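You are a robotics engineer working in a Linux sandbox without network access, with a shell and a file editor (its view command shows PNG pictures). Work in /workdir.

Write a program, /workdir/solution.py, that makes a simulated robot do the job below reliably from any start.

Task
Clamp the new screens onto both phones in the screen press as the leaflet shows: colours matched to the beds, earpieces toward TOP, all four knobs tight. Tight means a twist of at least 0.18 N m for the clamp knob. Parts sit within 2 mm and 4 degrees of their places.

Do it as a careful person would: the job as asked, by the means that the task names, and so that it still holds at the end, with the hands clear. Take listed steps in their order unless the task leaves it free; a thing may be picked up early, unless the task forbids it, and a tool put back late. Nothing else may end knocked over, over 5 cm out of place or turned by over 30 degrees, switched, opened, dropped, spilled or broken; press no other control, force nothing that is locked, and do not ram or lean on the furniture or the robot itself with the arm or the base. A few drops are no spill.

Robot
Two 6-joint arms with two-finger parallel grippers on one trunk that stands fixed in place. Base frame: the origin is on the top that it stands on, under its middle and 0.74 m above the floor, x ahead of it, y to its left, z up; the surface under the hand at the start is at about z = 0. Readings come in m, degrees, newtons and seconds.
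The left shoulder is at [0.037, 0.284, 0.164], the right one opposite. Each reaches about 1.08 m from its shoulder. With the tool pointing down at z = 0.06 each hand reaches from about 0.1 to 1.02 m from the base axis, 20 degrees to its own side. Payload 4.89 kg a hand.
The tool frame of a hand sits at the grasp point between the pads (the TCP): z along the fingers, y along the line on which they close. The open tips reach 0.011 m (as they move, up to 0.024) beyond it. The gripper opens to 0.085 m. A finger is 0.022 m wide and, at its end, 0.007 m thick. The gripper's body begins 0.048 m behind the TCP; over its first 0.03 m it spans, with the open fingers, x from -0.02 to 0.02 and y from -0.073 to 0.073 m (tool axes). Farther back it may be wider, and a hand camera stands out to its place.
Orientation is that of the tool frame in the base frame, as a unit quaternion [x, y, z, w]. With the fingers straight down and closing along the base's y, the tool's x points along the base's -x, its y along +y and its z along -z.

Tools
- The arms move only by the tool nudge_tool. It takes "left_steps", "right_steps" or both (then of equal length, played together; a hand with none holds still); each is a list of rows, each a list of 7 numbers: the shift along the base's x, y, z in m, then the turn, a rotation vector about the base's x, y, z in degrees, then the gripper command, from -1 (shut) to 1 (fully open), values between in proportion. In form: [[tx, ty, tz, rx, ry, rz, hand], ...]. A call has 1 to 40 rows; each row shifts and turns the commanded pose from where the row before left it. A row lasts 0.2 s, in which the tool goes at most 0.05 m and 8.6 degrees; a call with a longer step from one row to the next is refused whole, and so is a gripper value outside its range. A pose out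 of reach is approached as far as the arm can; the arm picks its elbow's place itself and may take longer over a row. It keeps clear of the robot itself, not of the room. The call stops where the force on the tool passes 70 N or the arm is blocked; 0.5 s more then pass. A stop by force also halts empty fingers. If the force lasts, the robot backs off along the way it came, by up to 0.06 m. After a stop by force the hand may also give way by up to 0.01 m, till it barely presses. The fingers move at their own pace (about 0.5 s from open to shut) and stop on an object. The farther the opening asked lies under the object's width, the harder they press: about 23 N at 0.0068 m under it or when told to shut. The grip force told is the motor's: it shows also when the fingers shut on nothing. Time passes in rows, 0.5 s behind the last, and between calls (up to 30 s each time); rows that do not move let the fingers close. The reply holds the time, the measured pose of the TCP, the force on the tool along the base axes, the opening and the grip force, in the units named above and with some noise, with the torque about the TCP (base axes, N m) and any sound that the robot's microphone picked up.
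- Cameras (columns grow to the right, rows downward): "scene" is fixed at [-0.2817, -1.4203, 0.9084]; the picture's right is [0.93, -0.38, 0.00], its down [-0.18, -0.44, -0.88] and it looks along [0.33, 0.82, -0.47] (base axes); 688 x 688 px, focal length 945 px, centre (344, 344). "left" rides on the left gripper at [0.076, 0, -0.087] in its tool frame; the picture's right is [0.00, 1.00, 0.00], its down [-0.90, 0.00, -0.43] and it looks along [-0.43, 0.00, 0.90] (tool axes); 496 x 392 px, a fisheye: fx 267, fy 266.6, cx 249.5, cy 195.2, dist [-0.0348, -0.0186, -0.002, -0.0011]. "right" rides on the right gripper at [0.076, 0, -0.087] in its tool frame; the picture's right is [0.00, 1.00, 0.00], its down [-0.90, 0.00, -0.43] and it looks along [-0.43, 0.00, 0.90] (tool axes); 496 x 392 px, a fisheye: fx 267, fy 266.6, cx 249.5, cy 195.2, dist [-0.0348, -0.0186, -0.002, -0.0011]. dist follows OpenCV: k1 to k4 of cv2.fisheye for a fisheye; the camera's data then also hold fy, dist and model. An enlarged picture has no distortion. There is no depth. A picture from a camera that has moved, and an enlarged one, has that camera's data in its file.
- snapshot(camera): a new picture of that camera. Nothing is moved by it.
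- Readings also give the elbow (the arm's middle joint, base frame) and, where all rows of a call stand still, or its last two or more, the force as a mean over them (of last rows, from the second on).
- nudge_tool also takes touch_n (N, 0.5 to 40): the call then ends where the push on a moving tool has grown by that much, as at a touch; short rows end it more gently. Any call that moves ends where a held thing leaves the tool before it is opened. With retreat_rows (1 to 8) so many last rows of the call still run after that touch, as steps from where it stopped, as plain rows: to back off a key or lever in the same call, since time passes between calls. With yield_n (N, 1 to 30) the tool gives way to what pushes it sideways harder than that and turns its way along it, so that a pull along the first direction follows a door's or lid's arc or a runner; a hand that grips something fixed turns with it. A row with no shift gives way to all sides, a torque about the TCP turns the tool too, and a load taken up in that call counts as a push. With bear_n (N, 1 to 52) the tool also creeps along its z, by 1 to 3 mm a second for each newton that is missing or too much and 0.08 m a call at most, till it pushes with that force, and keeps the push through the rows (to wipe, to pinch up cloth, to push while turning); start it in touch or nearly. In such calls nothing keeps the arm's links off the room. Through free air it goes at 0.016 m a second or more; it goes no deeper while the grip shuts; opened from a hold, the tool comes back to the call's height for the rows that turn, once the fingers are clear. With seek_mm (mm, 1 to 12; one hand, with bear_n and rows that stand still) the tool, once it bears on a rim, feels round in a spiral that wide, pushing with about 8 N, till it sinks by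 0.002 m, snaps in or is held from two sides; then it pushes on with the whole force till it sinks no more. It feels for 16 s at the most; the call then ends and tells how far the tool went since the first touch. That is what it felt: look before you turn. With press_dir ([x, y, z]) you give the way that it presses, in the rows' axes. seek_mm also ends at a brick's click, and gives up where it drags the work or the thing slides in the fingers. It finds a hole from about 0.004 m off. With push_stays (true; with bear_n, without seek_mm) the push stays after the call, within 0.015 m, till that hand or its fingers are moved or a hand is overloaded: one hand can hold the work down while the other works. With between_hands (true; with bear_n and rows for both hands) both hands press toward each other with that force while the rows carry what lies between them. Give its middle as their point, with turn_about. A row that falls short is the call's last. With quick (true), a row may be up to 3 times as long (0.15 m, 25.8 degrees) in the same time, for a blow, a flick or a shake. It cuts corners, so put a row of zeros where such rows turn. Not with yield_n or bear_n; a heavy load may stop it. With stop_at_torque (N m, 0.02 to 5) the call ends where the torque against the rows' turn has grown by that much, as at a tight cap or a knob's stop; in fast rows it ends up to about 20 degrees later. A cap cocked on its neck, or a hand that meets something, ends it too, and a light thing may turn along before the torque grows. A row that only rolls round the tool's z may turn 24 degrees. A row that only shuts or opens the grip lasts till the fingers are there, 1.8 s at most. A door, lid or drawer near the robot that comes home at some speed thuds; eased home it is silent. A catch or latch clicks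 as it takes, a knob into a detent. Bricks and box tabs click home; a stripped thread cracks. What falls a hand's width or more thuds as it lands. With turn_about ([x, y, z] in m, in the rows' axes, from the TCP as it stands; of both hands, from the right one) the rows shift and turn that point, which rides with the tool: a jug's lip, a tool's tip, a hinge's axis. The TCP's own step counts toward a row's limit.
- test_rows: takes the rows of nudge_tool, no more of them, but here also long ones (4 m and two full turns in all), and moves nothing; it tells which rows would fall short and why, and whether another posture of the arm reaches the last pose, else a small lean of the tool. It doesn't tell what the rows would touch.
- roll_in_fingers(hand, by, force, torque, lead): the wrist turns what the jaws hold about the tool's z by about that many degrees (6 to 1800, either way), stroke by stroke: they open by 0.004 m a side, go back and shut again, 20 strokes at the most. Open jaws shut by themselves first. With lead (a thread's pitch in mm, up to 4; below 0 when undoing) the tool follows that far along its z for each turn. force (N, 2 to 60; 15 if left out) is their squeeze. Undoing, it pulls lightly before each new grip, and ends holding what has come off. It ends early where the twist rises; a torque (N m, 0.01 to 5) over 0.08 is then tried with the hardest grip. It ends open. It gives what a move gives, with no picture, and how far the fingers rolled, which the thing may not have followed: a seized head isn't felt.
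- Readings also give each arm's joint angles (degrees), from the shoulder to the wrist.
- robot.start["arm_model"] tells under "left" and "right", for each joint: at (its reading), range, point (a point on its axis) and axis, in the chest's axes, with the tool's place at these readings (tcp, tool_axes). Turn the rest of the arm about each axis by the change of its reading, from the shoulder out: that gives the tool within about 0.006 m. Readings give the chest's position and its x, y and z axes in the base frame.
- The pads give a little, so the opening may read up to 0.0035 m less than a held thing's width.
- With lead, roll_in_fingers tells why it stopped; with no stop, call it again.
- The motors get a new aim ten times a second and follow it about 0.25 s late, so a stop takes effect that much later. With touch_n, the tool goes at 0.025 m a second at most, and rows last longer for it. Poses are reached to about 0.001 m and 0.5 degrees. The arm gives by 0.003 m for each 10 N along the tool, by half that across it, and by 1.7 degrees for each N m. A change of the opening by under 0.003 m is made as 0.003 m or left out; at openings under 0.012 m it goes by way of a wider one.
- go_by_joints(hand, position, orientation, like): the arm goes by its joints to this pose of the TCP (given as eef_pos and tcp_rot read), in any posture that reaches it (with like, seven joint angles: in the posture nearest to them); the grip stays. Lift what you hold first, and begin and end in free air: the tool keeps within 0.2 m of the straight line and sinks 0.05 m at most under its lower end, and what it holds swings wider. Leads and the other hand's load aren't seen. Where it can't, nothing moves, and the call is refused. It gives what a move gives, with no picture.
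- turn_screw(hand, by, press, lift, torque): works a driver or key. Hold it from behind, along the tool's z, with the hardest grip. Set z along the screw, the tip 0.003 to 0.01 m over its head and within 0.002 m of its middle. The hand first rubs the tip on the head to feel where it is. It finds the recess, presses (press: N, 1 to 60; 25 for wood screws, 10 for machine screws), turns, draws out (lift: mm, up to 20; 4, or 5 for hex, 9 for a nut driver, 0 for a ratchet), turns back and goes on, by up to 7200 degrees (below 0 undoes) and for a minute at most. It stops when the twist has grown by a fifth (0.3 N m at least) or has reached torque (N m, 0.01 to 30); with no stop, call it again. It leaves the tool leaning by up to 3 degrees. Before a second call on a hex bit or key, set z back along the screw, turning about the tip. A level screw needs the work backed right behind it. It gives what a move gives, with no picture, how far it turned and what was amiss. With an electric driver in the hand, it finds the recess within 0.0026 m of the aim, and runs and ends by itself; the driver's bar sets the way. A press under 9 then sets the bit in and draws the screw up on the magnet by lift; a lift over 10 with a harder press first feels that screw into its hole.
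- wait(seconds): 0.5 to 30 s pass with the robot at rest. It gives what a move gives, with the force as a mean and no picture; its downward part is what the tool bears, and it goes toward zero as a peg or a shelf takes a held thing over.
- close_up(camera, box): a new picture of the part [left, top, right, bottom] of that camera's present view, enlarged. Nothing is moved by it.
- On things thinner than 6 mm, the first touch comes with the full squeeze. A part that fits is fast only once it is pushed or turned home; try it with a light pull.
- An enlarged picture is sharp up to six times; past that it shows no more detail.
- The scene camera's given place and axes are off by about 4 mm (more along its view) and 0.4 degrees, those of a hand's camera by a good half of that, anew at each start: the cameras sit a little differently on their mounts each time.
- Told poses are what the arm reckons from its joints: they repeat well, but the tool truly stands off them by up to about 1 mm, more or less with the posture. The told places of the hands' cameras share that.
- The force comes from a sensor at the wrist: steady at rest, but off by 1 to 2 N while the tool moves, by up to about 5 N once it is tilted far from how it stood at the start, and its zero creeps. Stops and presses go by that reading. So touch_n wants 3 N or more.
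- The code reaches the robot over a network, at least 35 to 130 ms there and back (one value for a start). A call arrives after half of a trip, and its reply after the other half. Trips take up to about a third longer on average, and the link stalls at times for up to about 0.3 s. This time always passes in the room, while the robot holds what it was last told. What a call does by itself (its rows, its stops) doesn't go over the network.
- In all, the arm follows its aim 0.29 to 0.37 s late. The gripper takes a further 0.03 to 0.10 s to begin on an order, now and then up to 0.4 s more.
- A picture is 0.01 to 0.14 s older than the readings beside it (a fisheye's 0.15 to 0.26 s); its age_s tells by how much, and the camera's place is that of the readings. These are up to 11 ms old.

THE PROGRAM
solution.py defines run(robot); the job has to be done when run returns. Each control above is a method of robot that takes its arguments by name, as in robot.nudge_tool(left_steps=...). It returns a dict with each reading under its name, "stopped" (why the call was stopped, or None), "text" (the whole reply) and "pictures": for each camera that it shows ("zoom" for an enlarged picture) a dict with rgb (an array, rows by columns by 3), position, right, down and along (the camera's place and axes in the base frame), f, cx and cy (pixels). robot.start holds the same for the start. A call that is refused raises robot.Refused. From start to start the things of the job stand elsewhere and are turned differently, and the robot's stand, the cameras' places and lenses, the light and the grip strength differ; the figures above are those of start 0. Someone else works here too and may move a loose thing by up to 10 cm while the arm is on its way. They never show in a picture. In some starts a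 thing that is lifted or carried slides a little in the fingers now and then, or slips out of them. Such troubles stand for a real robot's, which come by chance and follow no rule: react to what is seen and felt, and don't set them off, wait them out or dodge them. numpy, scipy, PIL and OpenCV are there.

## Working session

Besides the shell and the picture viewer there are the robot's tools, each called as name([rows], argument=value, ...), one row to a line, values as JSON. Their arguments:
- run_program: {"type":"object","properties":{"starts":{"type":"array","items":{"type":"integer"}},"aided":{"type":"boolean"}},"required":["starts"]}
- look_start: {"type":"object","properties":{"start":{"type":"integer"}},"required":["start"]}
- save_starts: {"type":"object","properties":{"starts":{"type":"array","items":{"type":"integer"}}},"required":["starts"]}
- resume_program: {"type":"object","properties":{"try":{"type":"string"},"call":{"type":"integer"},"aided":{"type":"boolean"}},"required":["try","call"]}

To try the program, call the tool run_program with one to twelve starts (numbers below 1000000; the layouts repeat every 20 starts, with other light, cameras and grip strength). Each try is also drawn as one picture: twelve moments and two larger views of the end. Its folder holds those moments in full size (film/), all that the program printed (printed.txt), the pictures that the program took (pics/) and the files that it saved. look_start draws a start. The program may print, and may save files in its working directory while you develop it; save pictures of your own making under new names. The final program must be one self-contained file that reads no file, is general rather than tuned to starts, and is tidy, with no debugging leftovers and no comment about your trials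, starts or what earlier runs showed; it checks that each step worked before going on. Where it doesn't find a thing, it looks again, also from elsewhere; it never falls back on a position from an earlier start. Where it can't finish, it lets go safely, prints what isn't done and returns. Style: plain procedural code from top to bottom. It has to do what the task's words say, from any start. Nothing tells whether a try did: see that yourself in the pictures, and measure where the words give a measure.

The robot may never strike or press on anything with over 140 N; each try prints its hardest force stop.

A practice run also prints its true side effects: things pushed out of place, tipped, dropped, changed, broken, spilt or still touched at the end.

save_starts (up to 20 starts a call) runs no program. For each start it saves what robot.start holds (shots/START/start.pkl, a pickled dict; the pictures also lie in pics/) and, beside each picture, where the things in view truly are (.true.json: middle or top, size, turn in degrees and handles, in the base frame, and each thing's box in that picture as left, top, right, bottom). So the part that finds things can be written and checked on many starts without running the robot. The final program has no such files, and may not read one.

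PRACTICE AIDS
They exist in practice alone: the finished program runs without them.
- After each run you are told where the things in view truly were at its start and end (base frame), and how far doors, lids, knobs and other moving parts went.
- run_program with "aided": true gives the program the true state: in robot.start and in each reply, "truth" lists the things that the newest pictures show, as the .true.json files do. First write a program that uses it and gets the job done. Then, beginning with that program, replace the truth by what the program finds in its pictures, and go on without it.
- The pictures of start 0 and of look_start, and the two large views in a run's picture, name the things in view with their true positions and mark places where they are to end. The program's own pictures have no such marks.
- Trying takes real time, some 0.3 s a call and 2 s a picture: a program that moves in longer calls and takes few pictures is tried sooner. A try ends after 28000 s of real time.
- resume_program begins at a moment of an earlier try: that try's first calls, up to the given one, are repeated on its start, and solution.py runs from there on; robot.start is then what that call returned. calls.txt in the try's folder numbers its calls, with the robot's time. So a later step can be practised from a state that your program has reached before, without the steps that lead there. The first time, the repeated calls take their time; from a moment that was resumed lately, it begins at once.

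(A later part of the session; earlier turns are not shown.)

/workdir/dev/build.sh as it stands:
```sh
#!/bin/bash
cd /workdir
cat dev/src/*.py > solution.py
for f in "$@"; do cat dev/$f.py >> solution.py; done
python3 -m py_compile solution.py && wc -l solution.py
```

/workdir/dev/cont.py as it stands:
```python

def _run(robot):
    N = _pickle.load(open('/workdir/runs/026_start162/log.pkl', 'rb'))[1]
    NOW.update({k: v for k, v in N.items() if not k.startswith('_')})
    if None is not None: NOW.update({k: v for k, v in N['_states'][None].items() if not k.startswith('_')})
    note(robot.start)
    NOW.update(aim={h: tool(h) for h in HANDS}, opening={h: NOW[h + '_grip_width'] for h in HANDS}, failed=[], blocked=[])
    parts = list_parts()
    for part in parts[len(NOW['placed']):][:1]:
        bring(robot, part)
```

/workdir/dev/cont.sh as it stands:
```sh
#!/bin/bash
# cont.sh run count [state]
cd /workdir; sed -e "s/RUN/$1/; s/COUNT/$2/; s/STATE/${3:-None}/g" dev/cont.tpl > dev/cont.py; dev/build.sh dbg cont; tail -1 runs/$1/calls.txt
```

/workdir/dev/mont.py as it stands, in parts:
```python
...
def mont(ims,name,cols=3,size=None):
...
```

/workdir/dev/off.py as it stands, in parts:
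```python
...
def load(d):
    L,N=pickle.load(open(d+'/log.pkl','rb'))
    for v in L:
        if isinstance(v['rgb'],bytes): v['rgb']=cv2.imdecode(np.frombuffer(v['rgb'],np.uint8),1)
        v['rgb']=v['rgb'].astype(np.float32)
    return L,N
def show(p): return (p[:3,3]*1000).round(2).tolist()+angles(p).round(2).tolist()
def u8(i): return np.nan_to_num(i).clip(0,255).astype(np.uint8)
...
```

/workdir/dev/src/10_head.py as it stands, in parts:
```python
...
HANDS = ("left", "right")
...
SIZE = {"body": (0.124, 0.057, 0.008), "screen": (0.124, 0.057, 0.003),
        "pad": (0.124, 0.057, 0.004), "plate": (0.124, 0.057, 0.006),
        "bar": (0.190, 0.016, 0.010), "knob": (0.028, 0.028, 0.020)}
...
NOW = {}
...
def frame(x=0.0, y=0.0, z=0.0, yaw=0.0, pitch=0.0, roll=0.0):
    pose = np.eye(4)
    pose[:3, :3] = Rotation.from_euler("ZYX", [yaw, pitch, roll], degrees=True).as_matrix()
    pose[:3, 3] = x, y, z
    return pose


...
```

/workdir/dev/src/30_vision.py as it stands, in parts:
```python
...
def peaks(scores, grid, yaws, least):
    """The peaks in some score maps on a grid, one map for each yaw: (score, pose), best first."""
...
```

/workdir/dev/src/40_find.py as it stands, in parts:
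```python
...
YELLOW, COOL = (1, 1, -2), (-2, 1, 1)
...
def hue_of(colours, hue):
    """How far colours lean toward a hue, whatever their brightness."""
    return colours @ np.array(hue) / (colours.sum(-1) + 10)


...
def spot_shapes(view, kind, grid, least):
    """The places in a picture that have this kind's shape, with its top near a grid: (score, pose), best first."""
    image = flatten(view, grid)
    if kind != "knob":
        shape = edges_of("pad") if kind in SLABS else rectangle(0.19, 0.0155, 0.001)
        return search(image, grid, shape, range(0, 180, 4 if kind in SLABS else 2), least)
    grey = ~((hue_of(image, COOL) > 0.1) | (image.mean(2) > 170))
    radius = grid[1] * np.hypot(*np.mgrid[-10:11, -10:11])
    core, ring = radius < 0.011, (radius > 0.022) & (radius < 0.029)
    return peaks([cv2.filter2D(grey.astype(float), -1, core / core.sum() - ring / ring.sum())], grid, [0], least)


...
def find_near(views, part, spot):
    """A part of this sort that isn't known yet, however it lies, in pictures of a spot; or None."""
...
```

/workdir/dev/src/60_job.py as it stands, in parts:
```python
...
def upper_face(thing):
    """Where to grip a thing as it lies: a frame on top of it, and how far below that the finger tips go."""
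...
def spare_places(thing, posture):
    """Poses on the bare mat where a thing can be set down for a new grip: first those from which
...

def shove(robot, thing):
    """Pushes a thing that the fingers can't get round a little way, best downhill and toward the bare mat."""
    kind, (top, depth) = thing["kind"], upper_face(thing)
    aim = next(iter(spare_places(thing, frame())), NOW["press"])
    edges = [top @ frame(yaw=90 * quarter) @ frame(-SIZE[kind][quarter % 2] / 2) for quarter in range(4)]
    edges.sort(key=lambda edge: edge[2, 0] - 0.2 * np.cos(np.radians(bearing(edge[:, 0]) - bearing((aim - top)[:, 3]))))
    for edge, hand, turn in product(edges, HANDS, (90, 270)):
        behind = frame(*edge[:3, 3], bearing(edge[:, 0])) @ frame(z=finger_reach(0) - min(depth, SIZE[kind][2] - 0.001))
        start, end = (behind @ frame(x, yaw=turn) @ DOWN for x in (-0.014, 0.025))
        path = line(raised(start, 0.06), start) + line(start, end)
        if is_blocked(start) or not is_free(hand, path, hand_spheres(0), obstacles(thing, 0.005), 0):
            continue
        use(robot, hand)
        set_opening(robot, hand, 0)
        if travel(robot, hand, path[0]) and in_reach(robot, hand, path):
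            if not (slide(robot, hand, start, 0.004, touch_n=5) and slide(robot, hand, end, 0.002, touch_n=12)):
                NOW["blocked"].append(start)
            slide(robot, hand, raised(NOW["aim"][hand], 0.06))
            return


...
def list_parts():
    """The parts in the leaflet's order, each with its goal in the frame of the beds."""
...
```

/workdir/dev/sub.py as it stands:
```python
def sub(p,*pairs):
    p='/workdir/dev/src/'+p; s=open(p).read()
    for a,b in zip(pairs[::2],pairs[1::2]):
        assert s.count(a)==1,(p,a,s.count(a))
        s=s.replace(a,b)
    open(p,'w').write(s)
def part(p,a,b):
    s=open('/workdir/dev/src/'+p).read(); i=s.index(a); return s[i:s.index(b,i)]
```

run_program(starts=[165,167,168,171], aided=true)

```text
start 165: the program ran to its end; ended at 4818 s after 2124 calls; force stops 0; side effects: none; picture: runs/031_start165/film.png
truly, at the start (base frame, m): white phone body middle [0.235, 0.238, 0.015], turned -78.0 degrees; white phone screen middle [0.217, 0.325, 0.012], turned -78.0 degrees; rubber pad middle [0.388, 0.269, 0.013], turned -78.0 degrees; pressure plate middle [0.37, 0.356, 0.014], turned -78.0 degrees; clamp bar middle [0.389, 0.448, 0.005], turned -85.0 degrees; black phone body middle [0.237, -0.074, 0.015], turned -88.0 degrees; black phone screen middle [0.24, -0.162, 0.012], turned -88.0 degrees; rubber pad middle [0.393, -0.069, 0.013], turned -88.0 degrees; pressure plate middle [0.396, -0.157, 0.014], turned -88.0 degrees; clamp bar middle [0.467, -0.401, 0.005], turned 159.0 degrees; clamp knob middle [0.233, 0.474, 0.01], turned -107.0 degrees; clamp knob middle [0.464, 0.592, 0.01], turned 91.0 degrees; clamp knob middle [0.296, -0.276, 0.01], turned 41.0 degrees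; clamp knob middle [0.355, -0.402, 0.01], turned 144.0 degrees; press leaflet middle [0.592, 0.096, 0.133], turned -89.0 degrees; ribbed screen rest middle [0.303, 0.297, 0.006], turned -78.0 degrees
truly, at the end (base frame, m): white phone body middle [0.318, 0.131, 0.02], turned -90.0 degrees; white phone screen middle [0.317, 0.131, 0.025], turned -90.0 degrees; rubber pad middle [0.318, 0.131, 0.029], turned -90.0 degrees; pressure plate middle [0.318, 0.131, 0.034], turned -90.0 degrees; clamp bar middle [0.318, 0.131, 0.042], turned -90.0 degrees; black phone body middle [0.317, 0.039, 0.02], turned -90.0 degrees; black phone screen middle [0.318, 0.039, 0.025], turned -90.0 degrees; rubber pad middle [0.318, 0.039, 0.029], turned -90.0 degrees; pressure plate middle [0.318, 0.039, 0.034], turned -90.0 degrees; clamp bar middle [0.317, 0.039, 0.042], turned 90.0 degrees; clamp knob middle [0.234, 0.131, 0.058], turned -109.0 degrees; clamp knob middle [0.392, 0.077, 0.024], turned -30.0 degrees; clamp knob middle [0.402, 0.131, 0.058], turned 41.0 degrees; clamp knob middle [0.234, 0.039, 0.058], turned 148.0 degrees; press leaflet middle [0.593, 0.097, 0.133], turned -89.0 degrees; ribbed screen rest middle [0.317, -0.116, 0.006], turned -88.0 degrees
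Not done: a knob could not be brought to its place. The knobs are not tight. Still to be put in place: knob.

start 167: the program ran to its end; ended at 2733 s after 1310 calls; force stops 0; side effects: none; picture: runs/031_start167/film.png
truly, at the start (base frame, m): white phone body middle [0.165, 0.223, 0.015], turned -93.0 degrees; white phone screen middle [0.17, 0.311, 0.012], turned -93.0 degrees; rubber pad middle [0.32, 0.215, 0.013], turned -93.0 degrees; pressure plate middle [0.325, 0.302, 0.014], turned -93.0 degrees; clamp bar middle [0.462, 0.421, 0.005], turned -91.0 degrees; black phone body middle [0.276, -0.117, 0.015], turned -92.0 degrees; black phone screen middle [0.274, -0.205, 0.012], turned -92.0 degrees; rubber pad middle [0.432, -0.121, 0.013], turned -92.0 degrees; pressure plate middle [0.43, -0.209, 0.014], turned -92.0 degrees; clamp bar middle [0.483, -0.367, 0.005], turned -124.0 degrees; clamp knob middle [0.398, 0.544, 0.01], turned -2.0 degrees; clamp knob middle [0.232, 0.397, 0.01], turned -151.0 degrees; clamp knob middle [0.346, -0.368, 0.01], turned -128.0 degrees; clamp knob middle [0.16, -0.327, 0.01], turned -167.0 degrees; press leaflet middle [0.636, 0.057, 0.133], turned -89.0 degrees; ribbed screen rest middle [0.353, -0.163, 0.006], turned -92.0 degrees
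truly, at the end (base frame, m): white phone body middle [0.368, 0.081, 0.02], turned -90.0 degrees; white phone screen middle [0.368, 0.081, 0.025], turned -90.0 degrees; rubber pad middle [0.368, 0.081, 0.028], turned -90.0 degrees; pressure plate middle [0.368, 0.081, 0.033], turned -90.0 degrees; clamp bar middle [0.369, 0.081, 0.041], turned -89.0 degrees; black phone body middle [0.368, -0.011, 0.02], turned -90.0 degrees; black phone screen middle [0.368, -0.011, 0.025], turned -90.0 degrees; rubber pad middle [0.368, -0.011, 0.028], turned -90.0 degrees; pressure plate middle [0.368, -0.012, 0.033], turned -90.0 degrees; clamp bar middle [0.368, -0.011, 0.041], turned -90.0 degrees; clamp knob middle [0.452, 0.081, 0.057], turned -23.0 degrees; clamp knob middle [0.284, 0.081, 0.057], turned 138.0 degrees; clamp knob middle [0.452, -0.011, 0.057], turned -176.0 degrees; clamp knob middle [0.284, -0.011, 0.057], turned 31.0 degrees; press leaflet middle [0.636, 0.057, 0.133], turned -89.0 degrees; ribbed screen rest middle [0.353, -0.163, 0.006], turned -92.0 degrees
Both screens are clamped and all four knobs are tight.

start 168: the program ran to its end; ended at 3003 s after 1424 calls; force stops 0; side effects: none; picture: runs/031_start168/film.png
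truly, at the start (base frame, m): white phone body middle [0.23, 0.3, 0.015], turned -96.0 degrees; white phone screen middle [0.239, 0.387, 0.012], turned -96.0 degrees; rubber pad middle [0.385, 0.284, 0.013], turned -96.0 degrees; pressure plate middle [0.394, 0.372, 0.014], turned -96.0 degrees; clamp bar middle [0.475, 0.496, 0.005], turned -101.0 degrees; black phone body middle [0.3, -0.046, 0.015], turned -90.0 degrees; black phone screen middle [0.3, -0.134, 0.012], turned -90.0 degrees; rubber pad middle [0.456, -0.046, 0.013], turned -90.0 degrees; pressure plate middle [0.456, -0.134, 0.014], turned -90.0 degrees; clamp bar middle [0.333, -0.307, 0.005], turned 87.0 degrees; clamp knob middle [0.28, 0.609, 0.01], turned 104.0 degrees; clamp knob middle [0.259, 0.525, 0.01], turned 85.0 degrees; clamp knob middle [0.367, -0.229, 0.01], turned 172.0 degrees; clamp knob middle [0.609, -0.241, 0.01], turned -24.0 degrees; press leaflet middle [0.642, 0.135, 0.133], turned -90.0 degrees; ribbed screen rest middle [0.312, 0.336, 0.006], turned -96.0 degrees
truly, at the end (base frame, m): white phone body middle [0.368, 0.181, 0.02], turned -90.0 degrees; white phone screen middle [0.369, 0.181, 0.025], turned -90.0 degrees; rubber pad middle [0.369, 0.181, 0.028], turned -90.0 degrees; pressure plate middle [0.368, 0.181, 0.033], turned -90.0 degrees; clamp bar middle [0.368, 0.182, 0.041], turned -90.0 degrees; black phone body middle [0.368, 0.089, 0.02], turned -90.0 degrees; black phone screen middle [0.367, 0.089, 0.025], turned -90.0 degrees; rubber pad middle [0.368, 0.089, 0.028], turned -90.0 degrees; pressure plate middle [0.368, 0.089, 0.033], turned -90.0 degrees; clamp bar middle [0.368, 0.089, 0.041], turned 90.0 degrees; clamp knob middle [0.452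, 0.089, 0.056], turned 76.0 degrees; clamp knob middle [0.284, 0.181, 0.057], turned 3.0 degrees; clamp knob middle [0.452, 0.181, 0.057], turned 139.0 degrees; clamp knob middle [0.284, 0.089, 0.057], turned 178.0 degrees; press leaflet middle [0.642, 0.135, 0.133], turned -90.0 degrees; ribbed screen rest middle [0.384, -0.145, 0.006], turned -90.0 degrees
Both screens are clamped and all four knobs are tight.

start 171: the program ran to its end; ended at 2238 s after 930 calls; force stops 0; side effects: none; picture: runs/031_start171/film.png
truly, at the start (base frame, m): white phone body middle [0.228, 0.302, 0.015], turned -84.0 degrees; white phone screen middle [0.22, 0.39, 0.012], turned -84.0 degrees; rubber pad middle [0.384, 0.318, 0.013], turned -84.0 degrees; pressure plate middle [0.375, 0.406, 0.014], turned -84.0 degrees; clamp bar middle [0.285, 0.588, 0.005], turned -151.0 degrees; black phone body middle [0.233, -0.077, 0.015], turned -77.0 degrees; black phone screen middle [0.252, -0.163, 0.012], turned -77.0 degrees; rubber pad middle [0.385, -0.044, 0.013], turned -77.0 degrees; pressure plate middle [0.404, -0.13, 0.014], turned -77.0 degrees; clamp bar middle [0.51, -0.354, 0.005], turned -117.0 degrees; clamp knob middle [0.495, 0.513, 0.01], turned 62.0 degrees; clamp knob middle [0.379, 0.546, 0.01], turned -142.0 degrees; clamp knob middle [0.44, -0.256, 0.01], turned 74.0 degrees; clamp knob middle [0.381, -0.349, 0.01], turned 12.0 degrees; press leaflet middle [0.637, 0.237, 0.133], turned -88.0 degrees; ribbed screen rest middle [0.302, 0.354, 0.006], turned -84.0 degrees
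truly, at the end (base frame, m): white phone body middle [0.368, 0.181, 0.02], turned -90.0 degrees; white phone screen middle [0.368, 0.181, 0.025], turned -90.0 degrees; rubber pad middle [0.368, 0.181, 0.028], turned -90.0 degrees; pressure plate middle [0.368, 0.181, 0.033], turned -90.0 degrees; clamp bar middle [0.369, 0.181, 0.041], turned -90.0 degrees; black phone body middle [0.368, 0.089, 0.02], turned -90.0 degrees; black phone screen middle [0.368, 0.089, 0.025], turned -90.0 degrees; rubber pad middle [0.368, 0.089, 0.028], turned -90.0 degrees; pressure plate middle [0.368, 0.089, 0.033], turned -90.0 degrees; clamp bar middle [0.368, 0.089, 0.041], turned -90.0 degrees; clamp knob middle [0.452, 0.181, 0.057], turned 19.0 degrees; clamp knob middle [0.284, 0.181, 0.057], turned 180.0 degrees; clamp knob middle [0.284, 0.089, 0.057], turned 25.0 degrees; clamp knob middle [0.452, 0.089, 0.057], turned -20.0 degrees; ribbed screen rest middle [0.318, -0.097, 0.006], turned -78.0 degrees; press leaflet middle [0.637, 0.237, 0.133], turned -88.0 degrees
Both screens are clamped and all four knobs are tight.
```

```bash
cd /workdir; for d in runs/031*; do echo -n "$d: "; cat $d/printed.txt | tail -1; awk '/CHOOSE/{k=$4; printf " %s", substr(k,1,2)} / lower False/{printf "x"} / lower True/{printf "."} /UNSEEN/{printf "?"} /DROPPED/{printf "D"} /left the tool/{printf "S"} /pick False/{printf "p"} /SHOVE/{printf "V"} /NEAR.*None/{printf "n"} /LOOSE/{printf "U"} /DONE/{printf "|"}' $d/dbg.txt; echo; done
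```

```text
runs/031_start165: Not done: a knob could not be brought to its place. The knobs are not tight. Still to be put in place: knob.
U bo.| bo.| sc.| sc.| pa.| pa.| pl.| pl.| ba.| baD baD ba.| kn.| kn.| kn.| knD knDnUnU knVnUnUnUnUnUnU knVnUnUnUnUnUnUnUnUnUnUnUnUn
runs/031_start167: Both screens are clamped and all four knobs are tight.
U boD bo.| bo.| sc. sc.| sc.| pa.| paD paxxxx.| pl.| plx.| ba.| baD bap bap bap ba.| kn.| kn.| knD knp knp knp kn. kn.| knD kn.|
runs/031_start168: Both screens are clamped and all four knobs are tight.
U bo.| boD bop bop bop bop boV bo.| scD sc.| sc scx.| pa.| pa.| plD pl.| plD plp plp plp plp plp plV plp plp plp plp plp plV plp pl. pl.| ba.| ba.| kn.| kn.| kn.| kn.|
runs/031_start171: Both screens are clamped and all four knobs are tight.
U bo.| boD bo.| scD sc.| sc.| pa.| pa.| pl.| pl.| ba.| ba.| kn.| kn.| kn.| kn.|
```

```bash
cd /workdir; d=runs/031_start165; awk '/CHOOSE knob/{n++} n>=4' $d/dbg.txt | grep -v "touch_n\|test:\|travel failed" | cut -c1-200 | head -24
```

```text
1439.9 #685 CHOOSE knob None [470.3 589.2 14.0 0.0 0.0 0.0] ('left', '[0.0 0.0 8.6 30.0 0.0 0.0]', '[402.2 38.0 72.9 -0.1 0.0 0.0]') cpu 54
1451.4 #691  sight v106 ('[464.6 592.6 19.7 0.0 0.0 0.0]', 'rel', '[-5.7 3.4 5.7 0.0 0.0 0.0]') ((117, 0.95), (117, 0.95))
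1470.6 #702  pick True 0.0283
1480.8 #705  DROPPED 35 [401.4 37.6 96.2 0.0 0.0 0.1]
1480.8 #705  PUT FAILED False [401.4 37.6 96.2 0.0 0.0 0.1]
1504.1 #718 NEAR v110 4 knob [401.4 37.6 96.2 0.0 0.0 0.1] -> [440.3 82.2 18.5 -2.8 42.4 0.0] 100 ((-56, 0.41), (218, 0.88))
1532.5 #721 CHOOSE knob None [440.3 82.2 18.5 -2.8 42.4 0.0] ('left', '[-10.0 0.0 7.6 -0.0 -27.4 -0.0]', '[402.2 38.0 72.9 -0.1 0.0 0.0]') cpu 84
1540.7 #727  sight v112 ('[440.2 82.2 18.7 -3.0 42.7 -0.0]', 'rel', '[-0.2 -0.0 0.2 -0.1 0.3 0.1]') ((131, 0.89), (137, 0.91))
1561.4 #738  pick True 0.0275
1567.8 #741  DROPPED 16 [371.3 75.0 78.6 -1.1 16.9 0.2]
1567.8 #741  PUT FAILED False [371.3 75.0 78.6 -1.1 16.9 0.2]
1590.0 #754 NEAR v116 4 knob [371.3 75.0 78.6 -1.1 16.9 0.2] -> None 350 ((-110, 0.31), (235, 0.89))
1720.3 #811 LOOSE v132 
1748.2 #823 NEAR v136 4 knob [402.2 38.0 72.9 -0.1 0.0 0.0] -> None 350 ((-70, 0.38), (233, 0.91))
1880.0 #879 LOOSE v152 knob(0.042,-0.522,v0.2)
1880.0 #879 CHOOSE knob None [42.4 -522.1 14.0 0.0 0.0 0.0] None cpu 299
1880.0 #879  SHOVE [329.2 349.7 419.6 -141.0 -0.3 0.0]
1936.2 #896 NEAR v156 4 knob [42.4 -522.1 14.0 0.0 0.0 0.0] -> None 350 ((-185, 0.22), (-53, 0.42))
2081.8 #954 LOOSE v172 
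2108.6 #966 NEAR v176 4 knob [400.9 39.0 72.9 0.0 0.0 0.0] -> None 350 ((-53, 0.41), (212, 0.87))
2237.1 #1022 LOOSE v192 
2264.7 #1034 NEAR v196 4 knob [402.2 38.0 72.9 -0.1 0.0 0.0] -> None 350 ((-78, 0.35), (225, 0.9))
2396.6 #1090 LOOSE v212 
2421.3 #1102 NEAR v216 4 knob [400.9 39.0 72.9 0.0 0.0 0.0] -> None 350 ((-29, 0.45), (210, 0.86))
```

```bash
cd /workdir; cat > dev/t20.py <<'E'
from off import *
L,N=load('runs/031_start165')
mont([u8(L[i]['rgb']) for i in (113,114,115,116,133,134)],'m',3,560)
E
python3 dev/t20.py
```

```text
(no output)
```

View /workdir/pics/m.png

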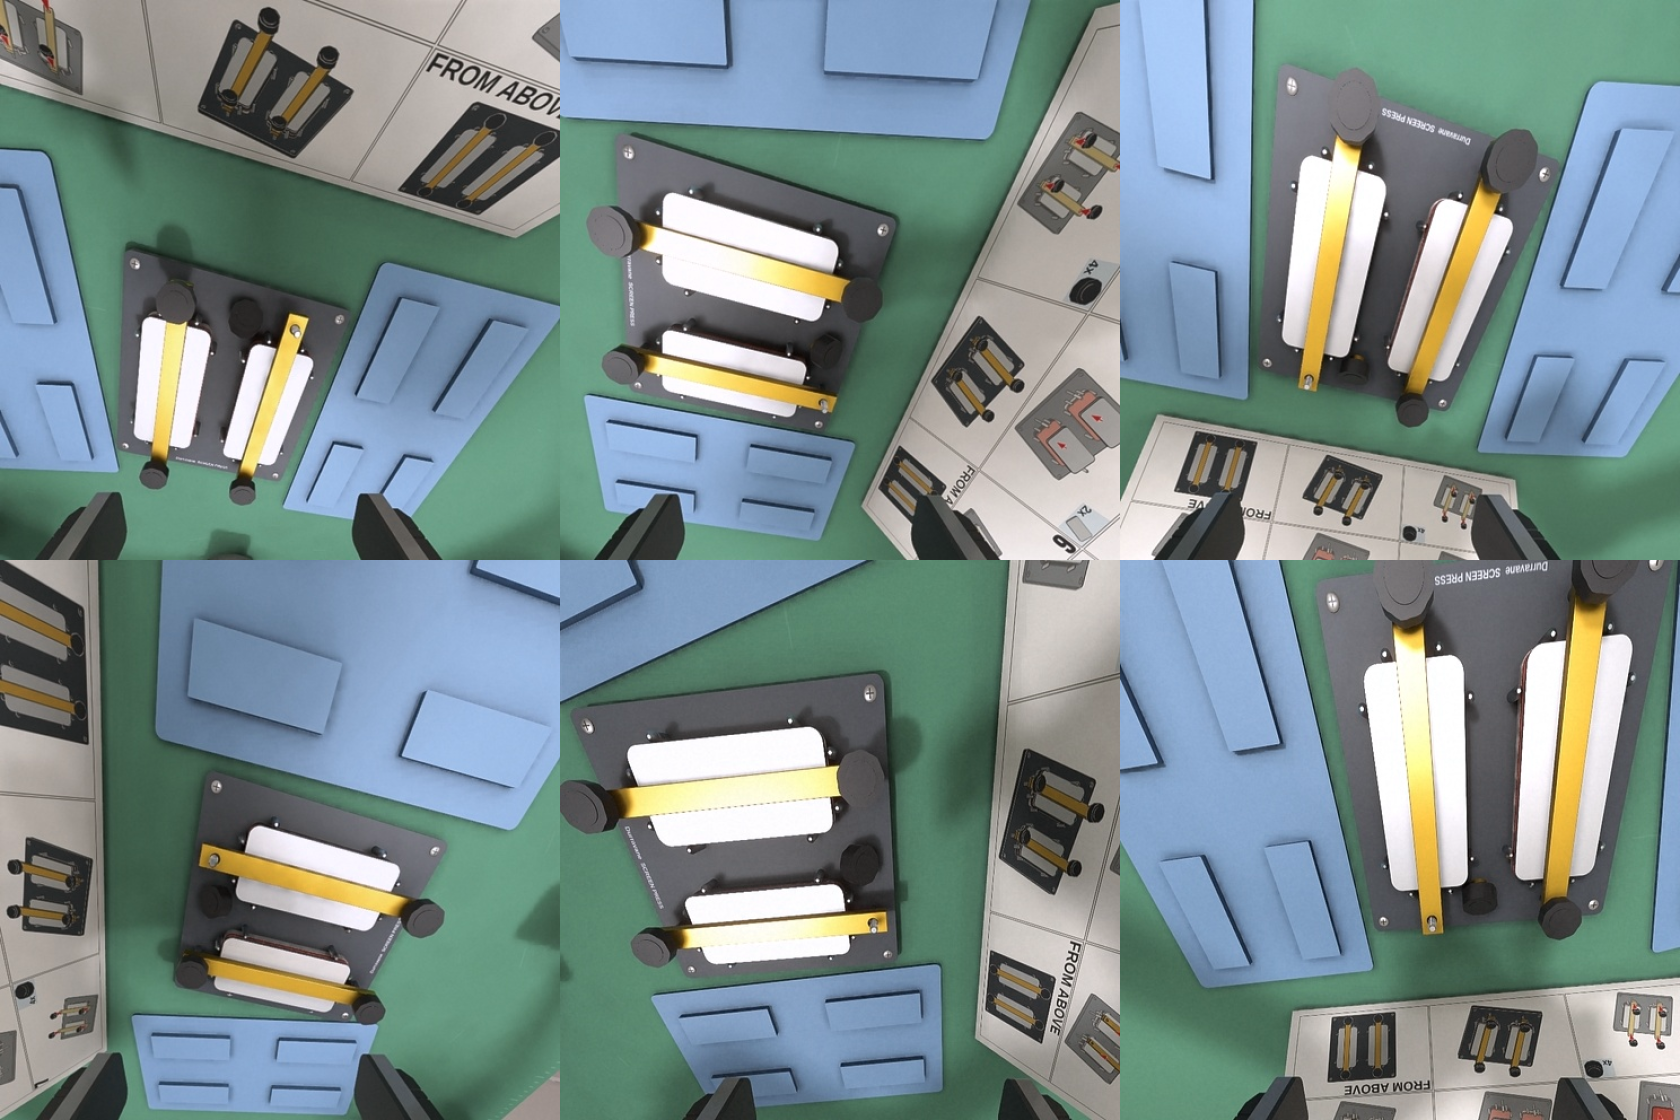

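```bash
cd /workdir; cat > /tmp/e.py <<'E'
import sys; sys.path.insert(0,'dev')
from sub import *
sub('40_find.py','''    grey = ~((hue_of(image, COOL) > 0.1) | (image.mean(2) > 170))
''','''    greys = [~((hue_of(image, COOL) > 0.1) | (image.mean(2) > limit)) for limit in np.geomspace(20, 170, 10)]
''','''    return peaks([cv2.filter2D(grey.astype(float), -1, core / core.sum() - ring / ring.sum())], grid, [0], least)
''','''    blobs = [cv2.filter2D(grey.astype(float), -1, core / core.sum() - ring / ring.sum()) for grey in greys]
    return peaks(blobs, grid, [0] * len(blobs), least)
''')
E
python3 /tmp/e.py; cat > dev/t33.py <<'E'
from off import *
import off, warnings; warnings.simplefilter('ignore')
L,N=load('runs/031_start165'); NOW.update(N); NOW['loose']=[]
part=list_parts()[-1]
ex=off.examine; ad=off.adjust; SH=[]
def adjust(*a):
    r=ad(*a); SH.append((int(r[1]-r[2]),round(r[1]/(r[1]+r[2]),2))); return r
def examine(views,thing,lost=False):
    SH.clear(); r=ex(views,thing,lost); print('  cand',np.round(thing['pose'][:3,3]*1000),round(thing['score'],2),r and np.round(show(r['pose'])),max(SH),flush=True); return r
off.examine=examine; off.adjust=adjust
for i,spot in ((116,frame(.3713,.075)),(136,frame(.402,.038))):
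    t=time.time(); r=find_near(L[i-3:i+1],part,spot); print(i,r and show(r['pose']),time.time()-t)
E
python3 dev/t33.py
```

```text
  cand [211. 134.  45.] 1.22 [234. 131.  67.   0.   0.   0.] (231, np.float64(0.89))
  cand [391.  74.  19.] 0.98 [399.  76.  31.   2.  43.  -0.] (154, np.float64(0.73))
116 [399.23, 76.49, 30.96, 1.79, 43.36, -0.0] 10.641233444213867
  cand [209.  40.  45.] 1.2 [232.  39.  67.   0.   0.   0.] (208, np.float64(0.89))
  cand [173.  46.   8.] 1.15 None (-63, np.float64(0.37))
  cand [392.  61.  45.] 0.97 [397.  77.  31.  -0.  43.  -0.] (203, np.float64(0.81))
136 [397.38, 77.37, 30.74, -0.21, 43.16, -0.0] 15.510154724121094
```

```bash
cd /workdir; d=runs/031_start168; awk '/CHOOSE plate/{f=1} /CHOOSE bar/{f=0} f' $d/dbg.txt | grep "CHOOSE\|SHOVE\|NEAR\|touch_n': 12\|DROP" | cut -c1-150 | tail -27;  awk '/CHOOSE body/{f=1} /CHOOSE screen/{f=0} f' $d/dbg.txt | grep "CHOOSE\|SHOVE\|NEAR\|touch_n': 12\|DROP" | cut -c1-150 | tail -12; d=runs/031_start167; awk '/CHOOSE bar/{f=1} /CHOOSE knob/{f=0} f' $d/dbg.txt | grep "CHOOSE\|SHOVE\|NEAR\|touch_n': 5\|DROP" | cut -c1-150 | tail -11; python3 -c "
import pickle; print(list(pickle.load(open('runs/031_start165/log.pkl','rb'))[1]['_states']))"
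```

```text
 898.8 #554  DROPPED 3 [395.2 296.2 63.9 176.7 -0.5 0.2]
 920.0 #567 NEAR v100 4 plate [395.2 296.2 63.9 176.7 -0.5 0.2] -> [395.8 343.0 15.3 176.0 0.0 -9.2] 7 ((464, 1.0), (464, 1.0))
 926.8 #570 CHOOSE plate None [395.8 343.0 15.3 176.0 0.0 -9.2] ('left', '[-0.0 0.0 12.0 180.0 0.0 0.0]', '[367.3 181.4 37.2 179.9 0.0 0.0]') cpu 70
 976.4 #607 CHOOSE plate None [457.1 -134.2 16.0 0.0 0.0 0.0] ('left', '[0.0 0.0 12.0 0.0 0.0 0.0]', '[367.2 89.4 37.2 -0.1 0.0 0.0]') cpu 72
1003.6 #625  DROPPED 4 [446.3 -67.0 61.5 2.9 -0.3 0.7]
1025.9 #638 NEAR v111 4 plate [446.3 -67.0 61.5 2.9 -0.3 0.7] -> [457.4 -111.4 14.1 3.5 0.3 7.9] 7 ((464, 1.0), (464, 1.0))
1034.6 #641 CHOOSE plate None [457.4 -111.4 14.1 3.5 0.3 7.9] ('left', '[0.0 -0.0 12.0 -0.0 0.0 -0.0]', '[367.2 89.4 37.2 -0.1 0.0 0.0]') cpu 80
1055.9 #659 CHOOSE plate None [457.8 -111.5 14.0 3.5 0.2 8.5] ('left', '[24.0 0.0 12.0 -0.0 0.0 0.0]', '[367.2 89.4 37.2 -0.1 0.0 0.0]') cpu 80
1075.7 #677 CHOOSE plate None [458.0 -111.6 13.9 3.5 0.1 8.4] ('left', '[-24.0 -0.0 12.0 -0.0 0.0 0.0]', '[367.2 89.4 37.2 -0.1 0.0 0.0]') cpu 81
1095.8 #695 CHOOSE plate None [457.8 -111.7 14.0 3.5 0.2 8.2] ('left', '[42.0 -0.0 12.0 -0.0 0.0 -0.0]', '[475.0 -225.0 6.0 3.5 0.0 0.0]') cpu 86
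1120.1 #713 CHOOSE plate None [457.8 -111.6 13.5 3.5 -0.2 8.1] ('left', '[-42.0 0.0 12.0 0.0 0.0 0.0]', '[475.0 -225.0 6.0 3.5 0.0 0.0]') cpu 90
1142.9 #729 CHOOSE plate None [458.0 -111.5 13.7 3.5 0.0 8.3] None cpu 94
1161.7 #735     nudge_tool {'touch_n': 12} [0.4573, -0.1071, 0.037] 0.0 [-0.3, 2.9, 1.4] 
1163.6 #736  SHOVE [457.5 -107.7 97.0 3.2 -0.0 0.3]
1185.8 #749 NEAR v125 4 plate [458.0 -111.5 13.7 3.5 0.0 8.3] -> [455.4 -141.3 13.5 -0.2 0.3 8.2] 7 ((464, 1.0), (464, 1.0))
1194.8 #752 CHOOSE plate None [455.4 -141.3 13.5 -0.2 0.3 8.2] ('left', '[0.0 0.0 12.0 -0.0 0.0 -0.0]', '[367.2 89.4 37.2 -0.1 0.0 0.0]') cpu 103
1216.5 #770 CHOOSE plate None [455.7 -141.5 13.6 -0.1 0.1 8.4] ('left', '[24.0 -0.0 12.0 -0.0 0.0 -0.0]', '[367.2 89.4 37.2 -0.1 0.0 0.0]') cpu 104
1236.6 #788 CHOOSE plate None [455.7 -141.4 13.3 -0.2 0.1 8.4] ('left', '[-24.0 -0.0 12.0 0.0 0.0 0.0]', '[367.2 89.4 37.2 -0.1 0.0 0.0]') cpu 105
1256.8 #806 CHOOSE plate None [455.7 -141.5 13.4 -0.1 0.0 8.3] ('left', '[42.0 0.0 12.0 0.0 0.0 -0.0]', '[500.0 -275.0 6.0 -45.1 0.0 0.0]') cpu 110
1275.7 #820 CHOOSE plate None [455.5 -141.5 13.2 -0.2 -0.2 8.1] ('left', '[-42.0 0.0 12.0 0.0 0.0 -0.0]', '[500.0 -275.0 6.0 -45.2 0.0 0.0]') cpu 114
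1299.0 #836 CHOOSE plate None [455.9 -141.4 13.2 -0.2 -0.2 7.8] None cpu 117
1317.4 #842     nudge_tool {'touch_n': 12} [0.4181, -0.1415, 0.0326] 0.0 [-1.8, 0.3, 0.8] 
1319.2 #843  SHOVE [418.0 -141.3 92.1 89.8 -0.1 0.4]
1345.2 #857 NEAR v139 4 plate [455.9 -141.4 13.2 -0.2 -0.2 7.8] -> [485.5 -141.4 13.6 -0.4 0.0 7.9] 7 ((464, 1.0), (464, 1.0))
1351.9 #860 CHOOSE plate None [485.5 -141.4 13.6 -0.4 0.0 7.9] ('left', '[27.0 -0.0 14.2 180.0 15.0 0.0]', '[367.2 89.4 37.2 -0.1 0.0 0.0]') cpu 123
1379.5 #879 CHOOSE plate None [485.6 -141.8 13.9 -0.5 -0.2 7.4] ('left', '[45.0 -0.0 14.2 180.0 15.0 0.0]', '[525.0 -325.0 6.0 -0.5 0.0 0.0]') cpu 127
1442.7 #919 CHOOSE plate None [524.4 -324.8 5.6 -0.1 0.2 0.3] ('right', '[-0.0 0.0 14.0 0.0 0.0 -0.0]', '[367.2 89.2 36.6 0.1 0.0 0.0]') cpu 128
 280.6 #160 CHOOSE body black [299.4 -49.3 16.0 0.0 0.0 0.0] ('right', '[0.0 0.0 10.0 0.0 0.0 0.0]', '[367.2 89.2 23.6 0.1 0.0 0.0]') cpu 10
 305.8 #177  DROPPED 7 [361.5 75.2 81.4 0.1 0.5 -0.1]
 325.7 #190 NEAR v44 4 body [361.5 75.2 81.4 0.1 0.5 -0.1] -> [346.6 23.5 15.6 -0.3 0.8 19.8] 7 ((558, 0.7), (716, 0.75))
 335.8 #193 CHOOSE body black [346.6 23.5 15.6 -0.3 0.8 19.8] ('right', '[-3.0 -0.0 12.2 0.0 15.0 0.0]', '[367.2 89.2 23.6 0.1 0.0 0.0]') cpu 20
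 360.4 #211 CHOOSE body black [346.7 24.1 15.8 0.1 0.2 18.0] ('right', '[12.0 0.0 10.0 0.0 0.0 0.0]', '[367.2 89.2 23.6 0.1 0.0 0.0]') cpu 21
 380.7 #229 CHOOSE body black [346.6 24.3 15.8 0.2 0.4 17.6] ('right', '[27.0 -0.0 12.2 180.0 15.0 0.0]', '[367.2 89.2 23.6 0.1 0.0 0.0]') cpu 23
 405.0 #247 CHOOSE body black [346.6 24.1 15.8 0.1 0.2 17.7] ('right', '[-42.0 -0.0 10.0 0.0 0.0 0.0]', '[175.0 75.0 8.0 0.1 0.0 0.0]') cpu 26
 432.6 #263 CHOOSE body black [346.4 24.3 16.0 0.2 0.5 17.7] None cpu 32
 466.5 #273     nudge_tool {'touch_n': 12} [0.3463, 0.0293, 0.0395] 0.0 [-0.9, 4.6, 1.0] 
 468.4 #274  SHOVE [346.7 27.6 100.2 -0.1 0.0 0.2]
 490.7 #287 NEAR v56 4 body [346.4 24.3 16.0 0.2 0.5 17.7] -> [346.7 -7.5 7.5 3.7 0.7 0.7] 7 ((676, 0.74), (706, 0.75))
 499.9 #290 CHOOSE body black [346.7 -7.5 7.5 3.7 0.7 0.7] ('left', '[-0.0 -0.0 12.0 -0.0 0.0 0.0]', '[367.2 89.4 24.2 -0.1 0.0 0.0]') cpu 41
 947.6 #632     nudge_tool {'touch_n': 5} [0.483, -0.3665, 0.0253] 0.0276 [0.2, -0.3, 0.2] 
 956.9 #637  DROPPED 14 [435.7 -109.9 74.3 170.0 -0.2 0.3]
 976.8 #650 NEAR v109 4 bar [435.7 -109.9 74.3 170.0 -0.2 0.3] -> [455.8 -155.9 13.2 175.8 0.1 -0.0] 7 ((610, 1.0), (610, 1.0))
 985.2 #653 CHOOSE bar None [455.8 -155.9 13.2 175.8 0.1 -0.0] ('right', '[-0.0 -0.0 16.1 180.0 0.0 0.0]', '[368.2 -11.1 47.0 -180.0 0.0 0.0]') cpu 57
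1006.0 #668     nudge_tool {'touch_n': 5} [0.456, -0.1556, 0.0349] 0.0283 [-0.3, -0.5, -0.1] stopped in row 7 (right hand): touch | 
1007.9 #671 CHOOSE bar None [455.8 -156.0 13.1 175.8 0.3 -0.0] ('right', '[-20.0 0.0 16.1 180.0 0.0 0.0]', '[368.2 -11.1 47.0 -180.0 0.0 0.0]') cpu 58
1020.4 #682     nudge_tool {'touch_n': 5} [0.4752, -0.1569, 0.0347] 0.0283 [-2.0, -0.6, 4.0] stopped in row 8 (right hand): touch | 
1022.2 #685 CHOOSE bar None [455.8 -156.2 13.3 175.8 0.2 -0.0] ('right', '[20.0 0.0 16.1 180.0 0.0 0.0]', '[368.2 -11.1 47.0 -180.0 0.0 0.0]') cpu 59
1039.5 #700     nudge_tool {'touch_n': 5} [0.4354, -0.154, 0.0347] 0.0283 [0.3, -0.1, -0.1] stopped in row 7 (right hand): touch | 
1041.3 #703 CHOOSE bar None [456.0 -156.1 13.4 175.8 0.0 -0.0] ('right', '[-45.0 0.0 16.1 180.0 0.0 0.0]', '[368.2 -11.1 47.0 -180.0 0.0 0.0]') cpu 60
1059.5 #718     nudge_tool {'touch_n': 5} [0.4998, -0.1593, 0.0299] 0.0283 [-0.1, -0.2, 0.3] 
[117, 161, 197, 233, 265, 301, 335, 373, 405, 442, 546, 592, 631, 679]
```

```bash
cd /workdir; cat > /tmp/e.py <<'E'
import sys; sys.path.insert(0,'dev')
from sub import *
old=part('60_job.py','def shove','        behind = frame')
sub('60_job.py',old,'''def shove(robot, thing):
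    """Pushes a thing that the fingers can't get round a little way: down a steep slope, else lengthwise toward the bare mat."""
    kind, (top, depth) = thing["kind"], upper_face(thing)
    way = (next(iter(spare_places(thing, frame())), NOW["press"]) - top)[:, 3]
    edges = [top @ frame(yaw=90 * quarter) @ frame(-SIZE[kind][quarter % 2] / 2) for quarter in range(4)]
    edges.sort(key=lambda edge: edge[2, 0] + 0.17 * abs(edge[:, 0] @ top[:, 1]) - 0.02 * np.sign(edge[:, 0] @ way))
    for edge, hand, turn in product(edges, HANDS, (90, 270)):
''')
E
python3 /tmp/e.py; dev/cont.sh 031_start165 1 679; sed -i 's/^    parts = list_parts()/    parts = list_parts(); NOW["loose"] = []/' dev/cont.py; dev/build.sh dbg cont
```

```text
1460 solution.py
2124 4817.7 s nudge_tool
1460 solution.py
solution.py:1455: SyntaxWarning: "is not" with 'int' literal. Did you mean "!="?
  if 679 is not None: NOW.update({k: v for k, v in N['_states'][679].items() if not k.startswith('_')})
solution.py:1455: SyntaxWarning: "is not" with 'int' literal. Did you mean "!="?
  if 679 is not None: NOW.update({k: v for k, v in N['_states'][679].items() if not k.startswith('_')})
```

resume_program(try="031_start165", call=754, aided=true)

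```text
start 165: the program crashed; ended at 1635 s after 110 calls; force stops 0; side effects: none; picture: runs/032_start165/film.png
truly, at the start (base frame, m): white phone body middle [0.235, 0.238, 0.015], turned -78.0 degrees; white phone screen middle [0.217, 0.325, 0.012], turned -78.0 degrees; rubber pad middle [0.388, 0.269, 0.013], turned -78.0 degrees; pressure plate middle [0.37, 0.356, 0.014], turned -78.0 degrees; clamp bar middle [0.389, 0.448, 0.005], turned -85.0 degrees; black phone body middle [0.237, -0.074, 0.015], turned -88.0 degrees; black phone screen middle [0.24, -0.162, 0.012], turned -88.0 degrees; rubber pad middle [0.393, -0.069, 0.013], turned -88.0 degrees; pressure plate middle [0.396, -0.157, 0.014], turned -88.0 degrees; clamp bar middle [0.467, -0.401, 0.005], turned 159.0 degrees; clamp knob middle [0.233, 0.474, 0.01], turned -107.0 degrees; clamp knob middle [0.464, 0.592, 0.01], turned 91.0 degrees; clamp knob middle [0.296, -0.276, 0.01], turned 41.0 degrees; clamp knob middle [0.355, -0.402, 0.01], turned 144.0 degrees; press leaflet middle [0.592, 0.096, 0.133], turned -89.0 degrees; ribbed screen rest middle [0.303, 0.297, 0.006], turned -78.0 degrees
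truly, at the end (base frame, m): white phone body middle [0.318, 0.131, 0.02], turned -90.0 degrees; white phone screen middle [0.317, 0.131, 0.025], turned -90.0 degrees; rubber pad middle [0.318, 0.131, 0.029], turned -90.0 degrees; pressure plate middle [0.318, 0.131, 0.034], turned -90.0 degrees; clamp bar middle [0.318, 0.131, 0.042], turned -90.0 degrees; black phone body middle [0.317, 0.039, 0.02], turned -90.0 degrees; black phone screen middle [0.318, 0.039, 0.025], turned -90.0 degrees; rubber pad middle [0.318, 0.039, 0.029], turned -90.0 degrees; pressure plate middle [0.318, 0.039, 0.034], turned -90.0 degrees; clamp bar middle [0.317, 0.039, 0.042], turned 90.0 degrees; clamp knob middle [0.234, 0.131, 0.058], turned -109.0 degrees; clamp knob middle [0.392, 0.077, 0.024], turned -30.0 degrees; clamp knob middle [0.402, 0.131, 0.058], turned 41.0 degrees; clamp knob middle [0.234, 0.039, 0.058], turned 148.0 degrees; press leaflet middle [0.593, 0.097, 0.133], turned -89.0 degrees; ribbed screen rest middle [0.317, -0.116, 0.006], turned -88.0 degrees
solution.py:1455: SyntaxWarning: "is not" with 'int' literal. Did you mean "!="?
  if 679 is not None: NOW.update({k: v for k, v in N['_states'][679].items() if not k.startswith('_')})
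Traceback (most recent call last):
  File "solution.py", line 1446, in run
    _run(_Robot(robot))
    ~~~~^^^^^^^^^^^^^^^
  File "solution.py", line 1460, in _run
    bring(robot, part)
    ~~~~~^^^^^^^^^^^^^
  File "solution.py", line 1442, in bring
    _br(robot, part)
    ~~~^^^^^^^^^^^^^
  File "solution.py", line 1396, in g
    r = f(*a, **k); after(r, *a, **k); return r
  File "solution.py", line 1281, in bring
    list_loose(survey(robot))
               ~~~~~~^^^^^^^
  File "solution.py", line 860, in survey
    use(robot, hand)
    ~~~^^^^^^^^^^^^^
  File "solution.py", line 399, in use
    raise RuntimeError(f"the {working} arm finds no way up")
RuntimeError: the right arm finds no way up
```

```bash
cd /workdir; grep -v "test:\|touch_n" runs/032_start165/dbg.txt | cut -c1-220 | head -30
```

```text
   0.0 #5  travel failed right [386.2 -28.0 347.0 35.0 0.0 0.0] at [80.0 -118.4 700.2 60.3 -0.3 -0.0]
1592.6 #11  travel failed right [386.2 -28.0 347.0 35.0 0.0 0.0] at [79.4 -118.9 721.4 60.3 -0.3 -0.0]
1594.3 #17  travel failed right [386.2 -28.0 347.0 35.0 0.0 0.0] at [79.3 -119.1 722.0 60.3 -0.4 0.0]
1596.0 #23  travel failed right [370.0 -10.0 420.0 -77.2 0.0 0.0] at [79.3 -119.1 722.0 60.3 -0.4 0.0]
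1596.0 #28  travel failed right [370.0 -10.0 420.0 12.8 0.0 0.0] at [79.3 -119.1 722.0 60.3 -0.4 0.0]
1596.0 #33  travel failed right [370.0 -10.0 420.0 102.8 0.0 0.0] at [79.3 -119.1 722.0 60.3 -0.4 0.0]
1596.0 #38  travel failed right [370.0 -10.0 420.0 -167.2 0.0 0.0] at [79.3 -119.1 722.0 60.3 -0.4 0.0]
1619.3 #70  travel failed right [386.2 -28.0 347.0 35.0 0.0 0.0] at [370.6 -270.4 419.6 -112.2 -0.3 -0.1]
1624.7 #90  travel failed right [386.2 -28.0 347.0 35.0 0.0 0.0] at [370.2 -270.8 449.6 -112.2 -0.3 -0.1]
1629.8 #109  travel failed right [386.2 -28.0 347.0 35.0 0.0 0.0] at [370.4 -270.9 480.0 -112.2 -0.3 -0.1]
1634.7 #110 END tests 96 cpu 3
```

```bash
cd /workdir; sed -i 's/^    parts = list_parts()/    NOW["working"] = min(HANDS, key=lambda h: tool(h)[2, 3])\n    parts = list_parts()/; s/if STATE is not None:/if STATE:/' dev/cont.tpl; dev/cont.sh 031_start165 1 679; sed -i 's/^    parts = list_parts()/    parts = list_parts(); NOW["loose"] = []; look_near(robot, parts[-1], frame(.371, .075))/' dev/cont.py; dev/build.sh dbg cont
```

```text
1461 solution.py
2124 4817.7 s nudge_tool
1461 solution.py
```

resume_program(try="031_start165", call=754, aided=true)

```text
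start 165: the program crashed; ended at 1590 s after 1 calls; force stops 0; side effects: none; picture: runs/033_start165/film.png
truly, at the start (base frame, m): white phone body middle [0.235, 0.238, 0.015], turned -78.0 degrees; white phone screen middle [0.217, 0.325, 0.012], turned -78.0 degrees; rubber pad middle [0.388, 0.269, 0.013], turned -78.0 degrees; pressure plate middle [0.37, 0.356, 0.014], turned -78.0 degrees; clamp bar middle [0.389, 0.448, 0.005], turned -85.0 degrees; black phone body middle [0.237, -0.074, 0.015], turned -88.0 degrees; black phone screen middle [0.24, -0.162, 0.012], turned -88.0 degrees; rubber pad middle [0.393, -0.069, 0.013], turned -88.0 degrees; pressure plate middle [0.396, -0.157, 0.014], turned -88.0 degrees; clamp bar middle [0.467, -0.401, 0.005], turned 159.0 degrees; clamp knob middle [0.233, 0.474, 0.01], turned -107.0 degrees; clamp knob middle [0.464, 0.592, 0.01], turned 91.0 degrees; clamp knob middle [0.296, -0.276, 0.01], turned 41.0 degrees; clamp knob middle [0.355, -0.402, 0.01], turned 144.0 degrees; press leaflet middle [0.592, 0.096, 0.133], turned -89.0 degrees; ribbed screen rest middle [0.303, 0.297, 0.006], turned -78.0 degrees
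truly, at the end (base frame, m): white phone body middle [0.318, 0.131, 0.02], turned -90.0 degrees; white phone screen middle [0.317, 0.131, 0.025], turned -90.0 degrees; rubber pad middle [0.318, 0.131, 0.029], turned -90.0 degrees; pressure plate middle [0.318, 0.131, 0.034], turned -90.0 degrees; clamp bar middle [0.318, 0.131, 0.042], turned -90.0 degrees; black phone body middle [0.317, 0.039, 0.02], turned -90.0 degrees; black phone screen middle [0.318, 0.039, 0.025], turned -90.0 degrees; rubber pad middle [0.318, 0.039, 0.029], turned -90.0 degrees; pressure plate middle [0.318, 0.039, 0.034], turned -90.0 degrees; clamp bar middle [0.317, 0.039, 0.042], turned 90.0 degrees; clamp knob middle [0.234, 0.131, 0.058], turned -109.0 degrees; clamp knob middle [0.392, 0.077, 0.024], turned -30.0 degrees; clamp knob middle [0.402, 0.131, 0.058], turned 41.0 degrees; clamp knob middle [0.234, 0.039, 0.058], turned 148.0 degrees; press leaflet middle [0.593, 0.097, 0.133], turned -89.0 degrees; ribbed screen rest middle [0.317, -0.116, 0.006], turned -88.0 degrees
Traceback (most recent call last):
  File "solution.py", line 1446, in run
    _run(_Robot(robot))
    ~~~~^^^^^^^^^^^^^^^
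  File "solution.py", line 1459, in _run
    parts = list_parts(); NOW["loose"] = []; look_near(robot, parts[-1], frame(.371, .075))
                                             ~~~~~~~~~^^^^^^^^^^^^^^^^^^^^^^^^^^^^^^^^^^^^^
  File "solution.py", line 900, in look_near
    if len(views) < 4 and travel(robot, hand, pose):
                          ~~~~~~^^^^^^^^^^^^^^^^^^^
  File "solution.py", line 1396, in g
    r = f(*a, **k); after(r, *a, **k); return r
  File "solution.py", line 365, in travel
    if in_reach(robot, hand, path):
       ~~~~~~~~^^^^^^^^^^^^^^^^^^^
  File "solution.py", line 226, in in_reach
    return "every row is in reach" in robot.test_rows(**{hand + "_steps": rows})["text"]
                                      ~~~~~~~~~~~~~~~^^^^^^^^^^^^^^^^^^^^^^^^^^^
  File "solution.py", line 1402, in g
    r = getattr(s.r, n)(**k)
Refused: 1.0070588235294116 is not a number from -1 to 1
```

```bash
cd /workdir; grep -v "test:\|touch_n" runs/033_start165/dbg.txt | cut -c1-220 | head -30
```

```text
   0.0 #0 END tests None cpu 0
```

```bash
cd /workdir; sed -i "s/opening={h: NOW\[h + '_grip_width'\] for/opening={h: min(.085, NOW[h + '_grip_width']) for/" dev/cont.tpl dev/cont.py; dev/build.sh dbg cont
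```

```text
1461 solution.py
```

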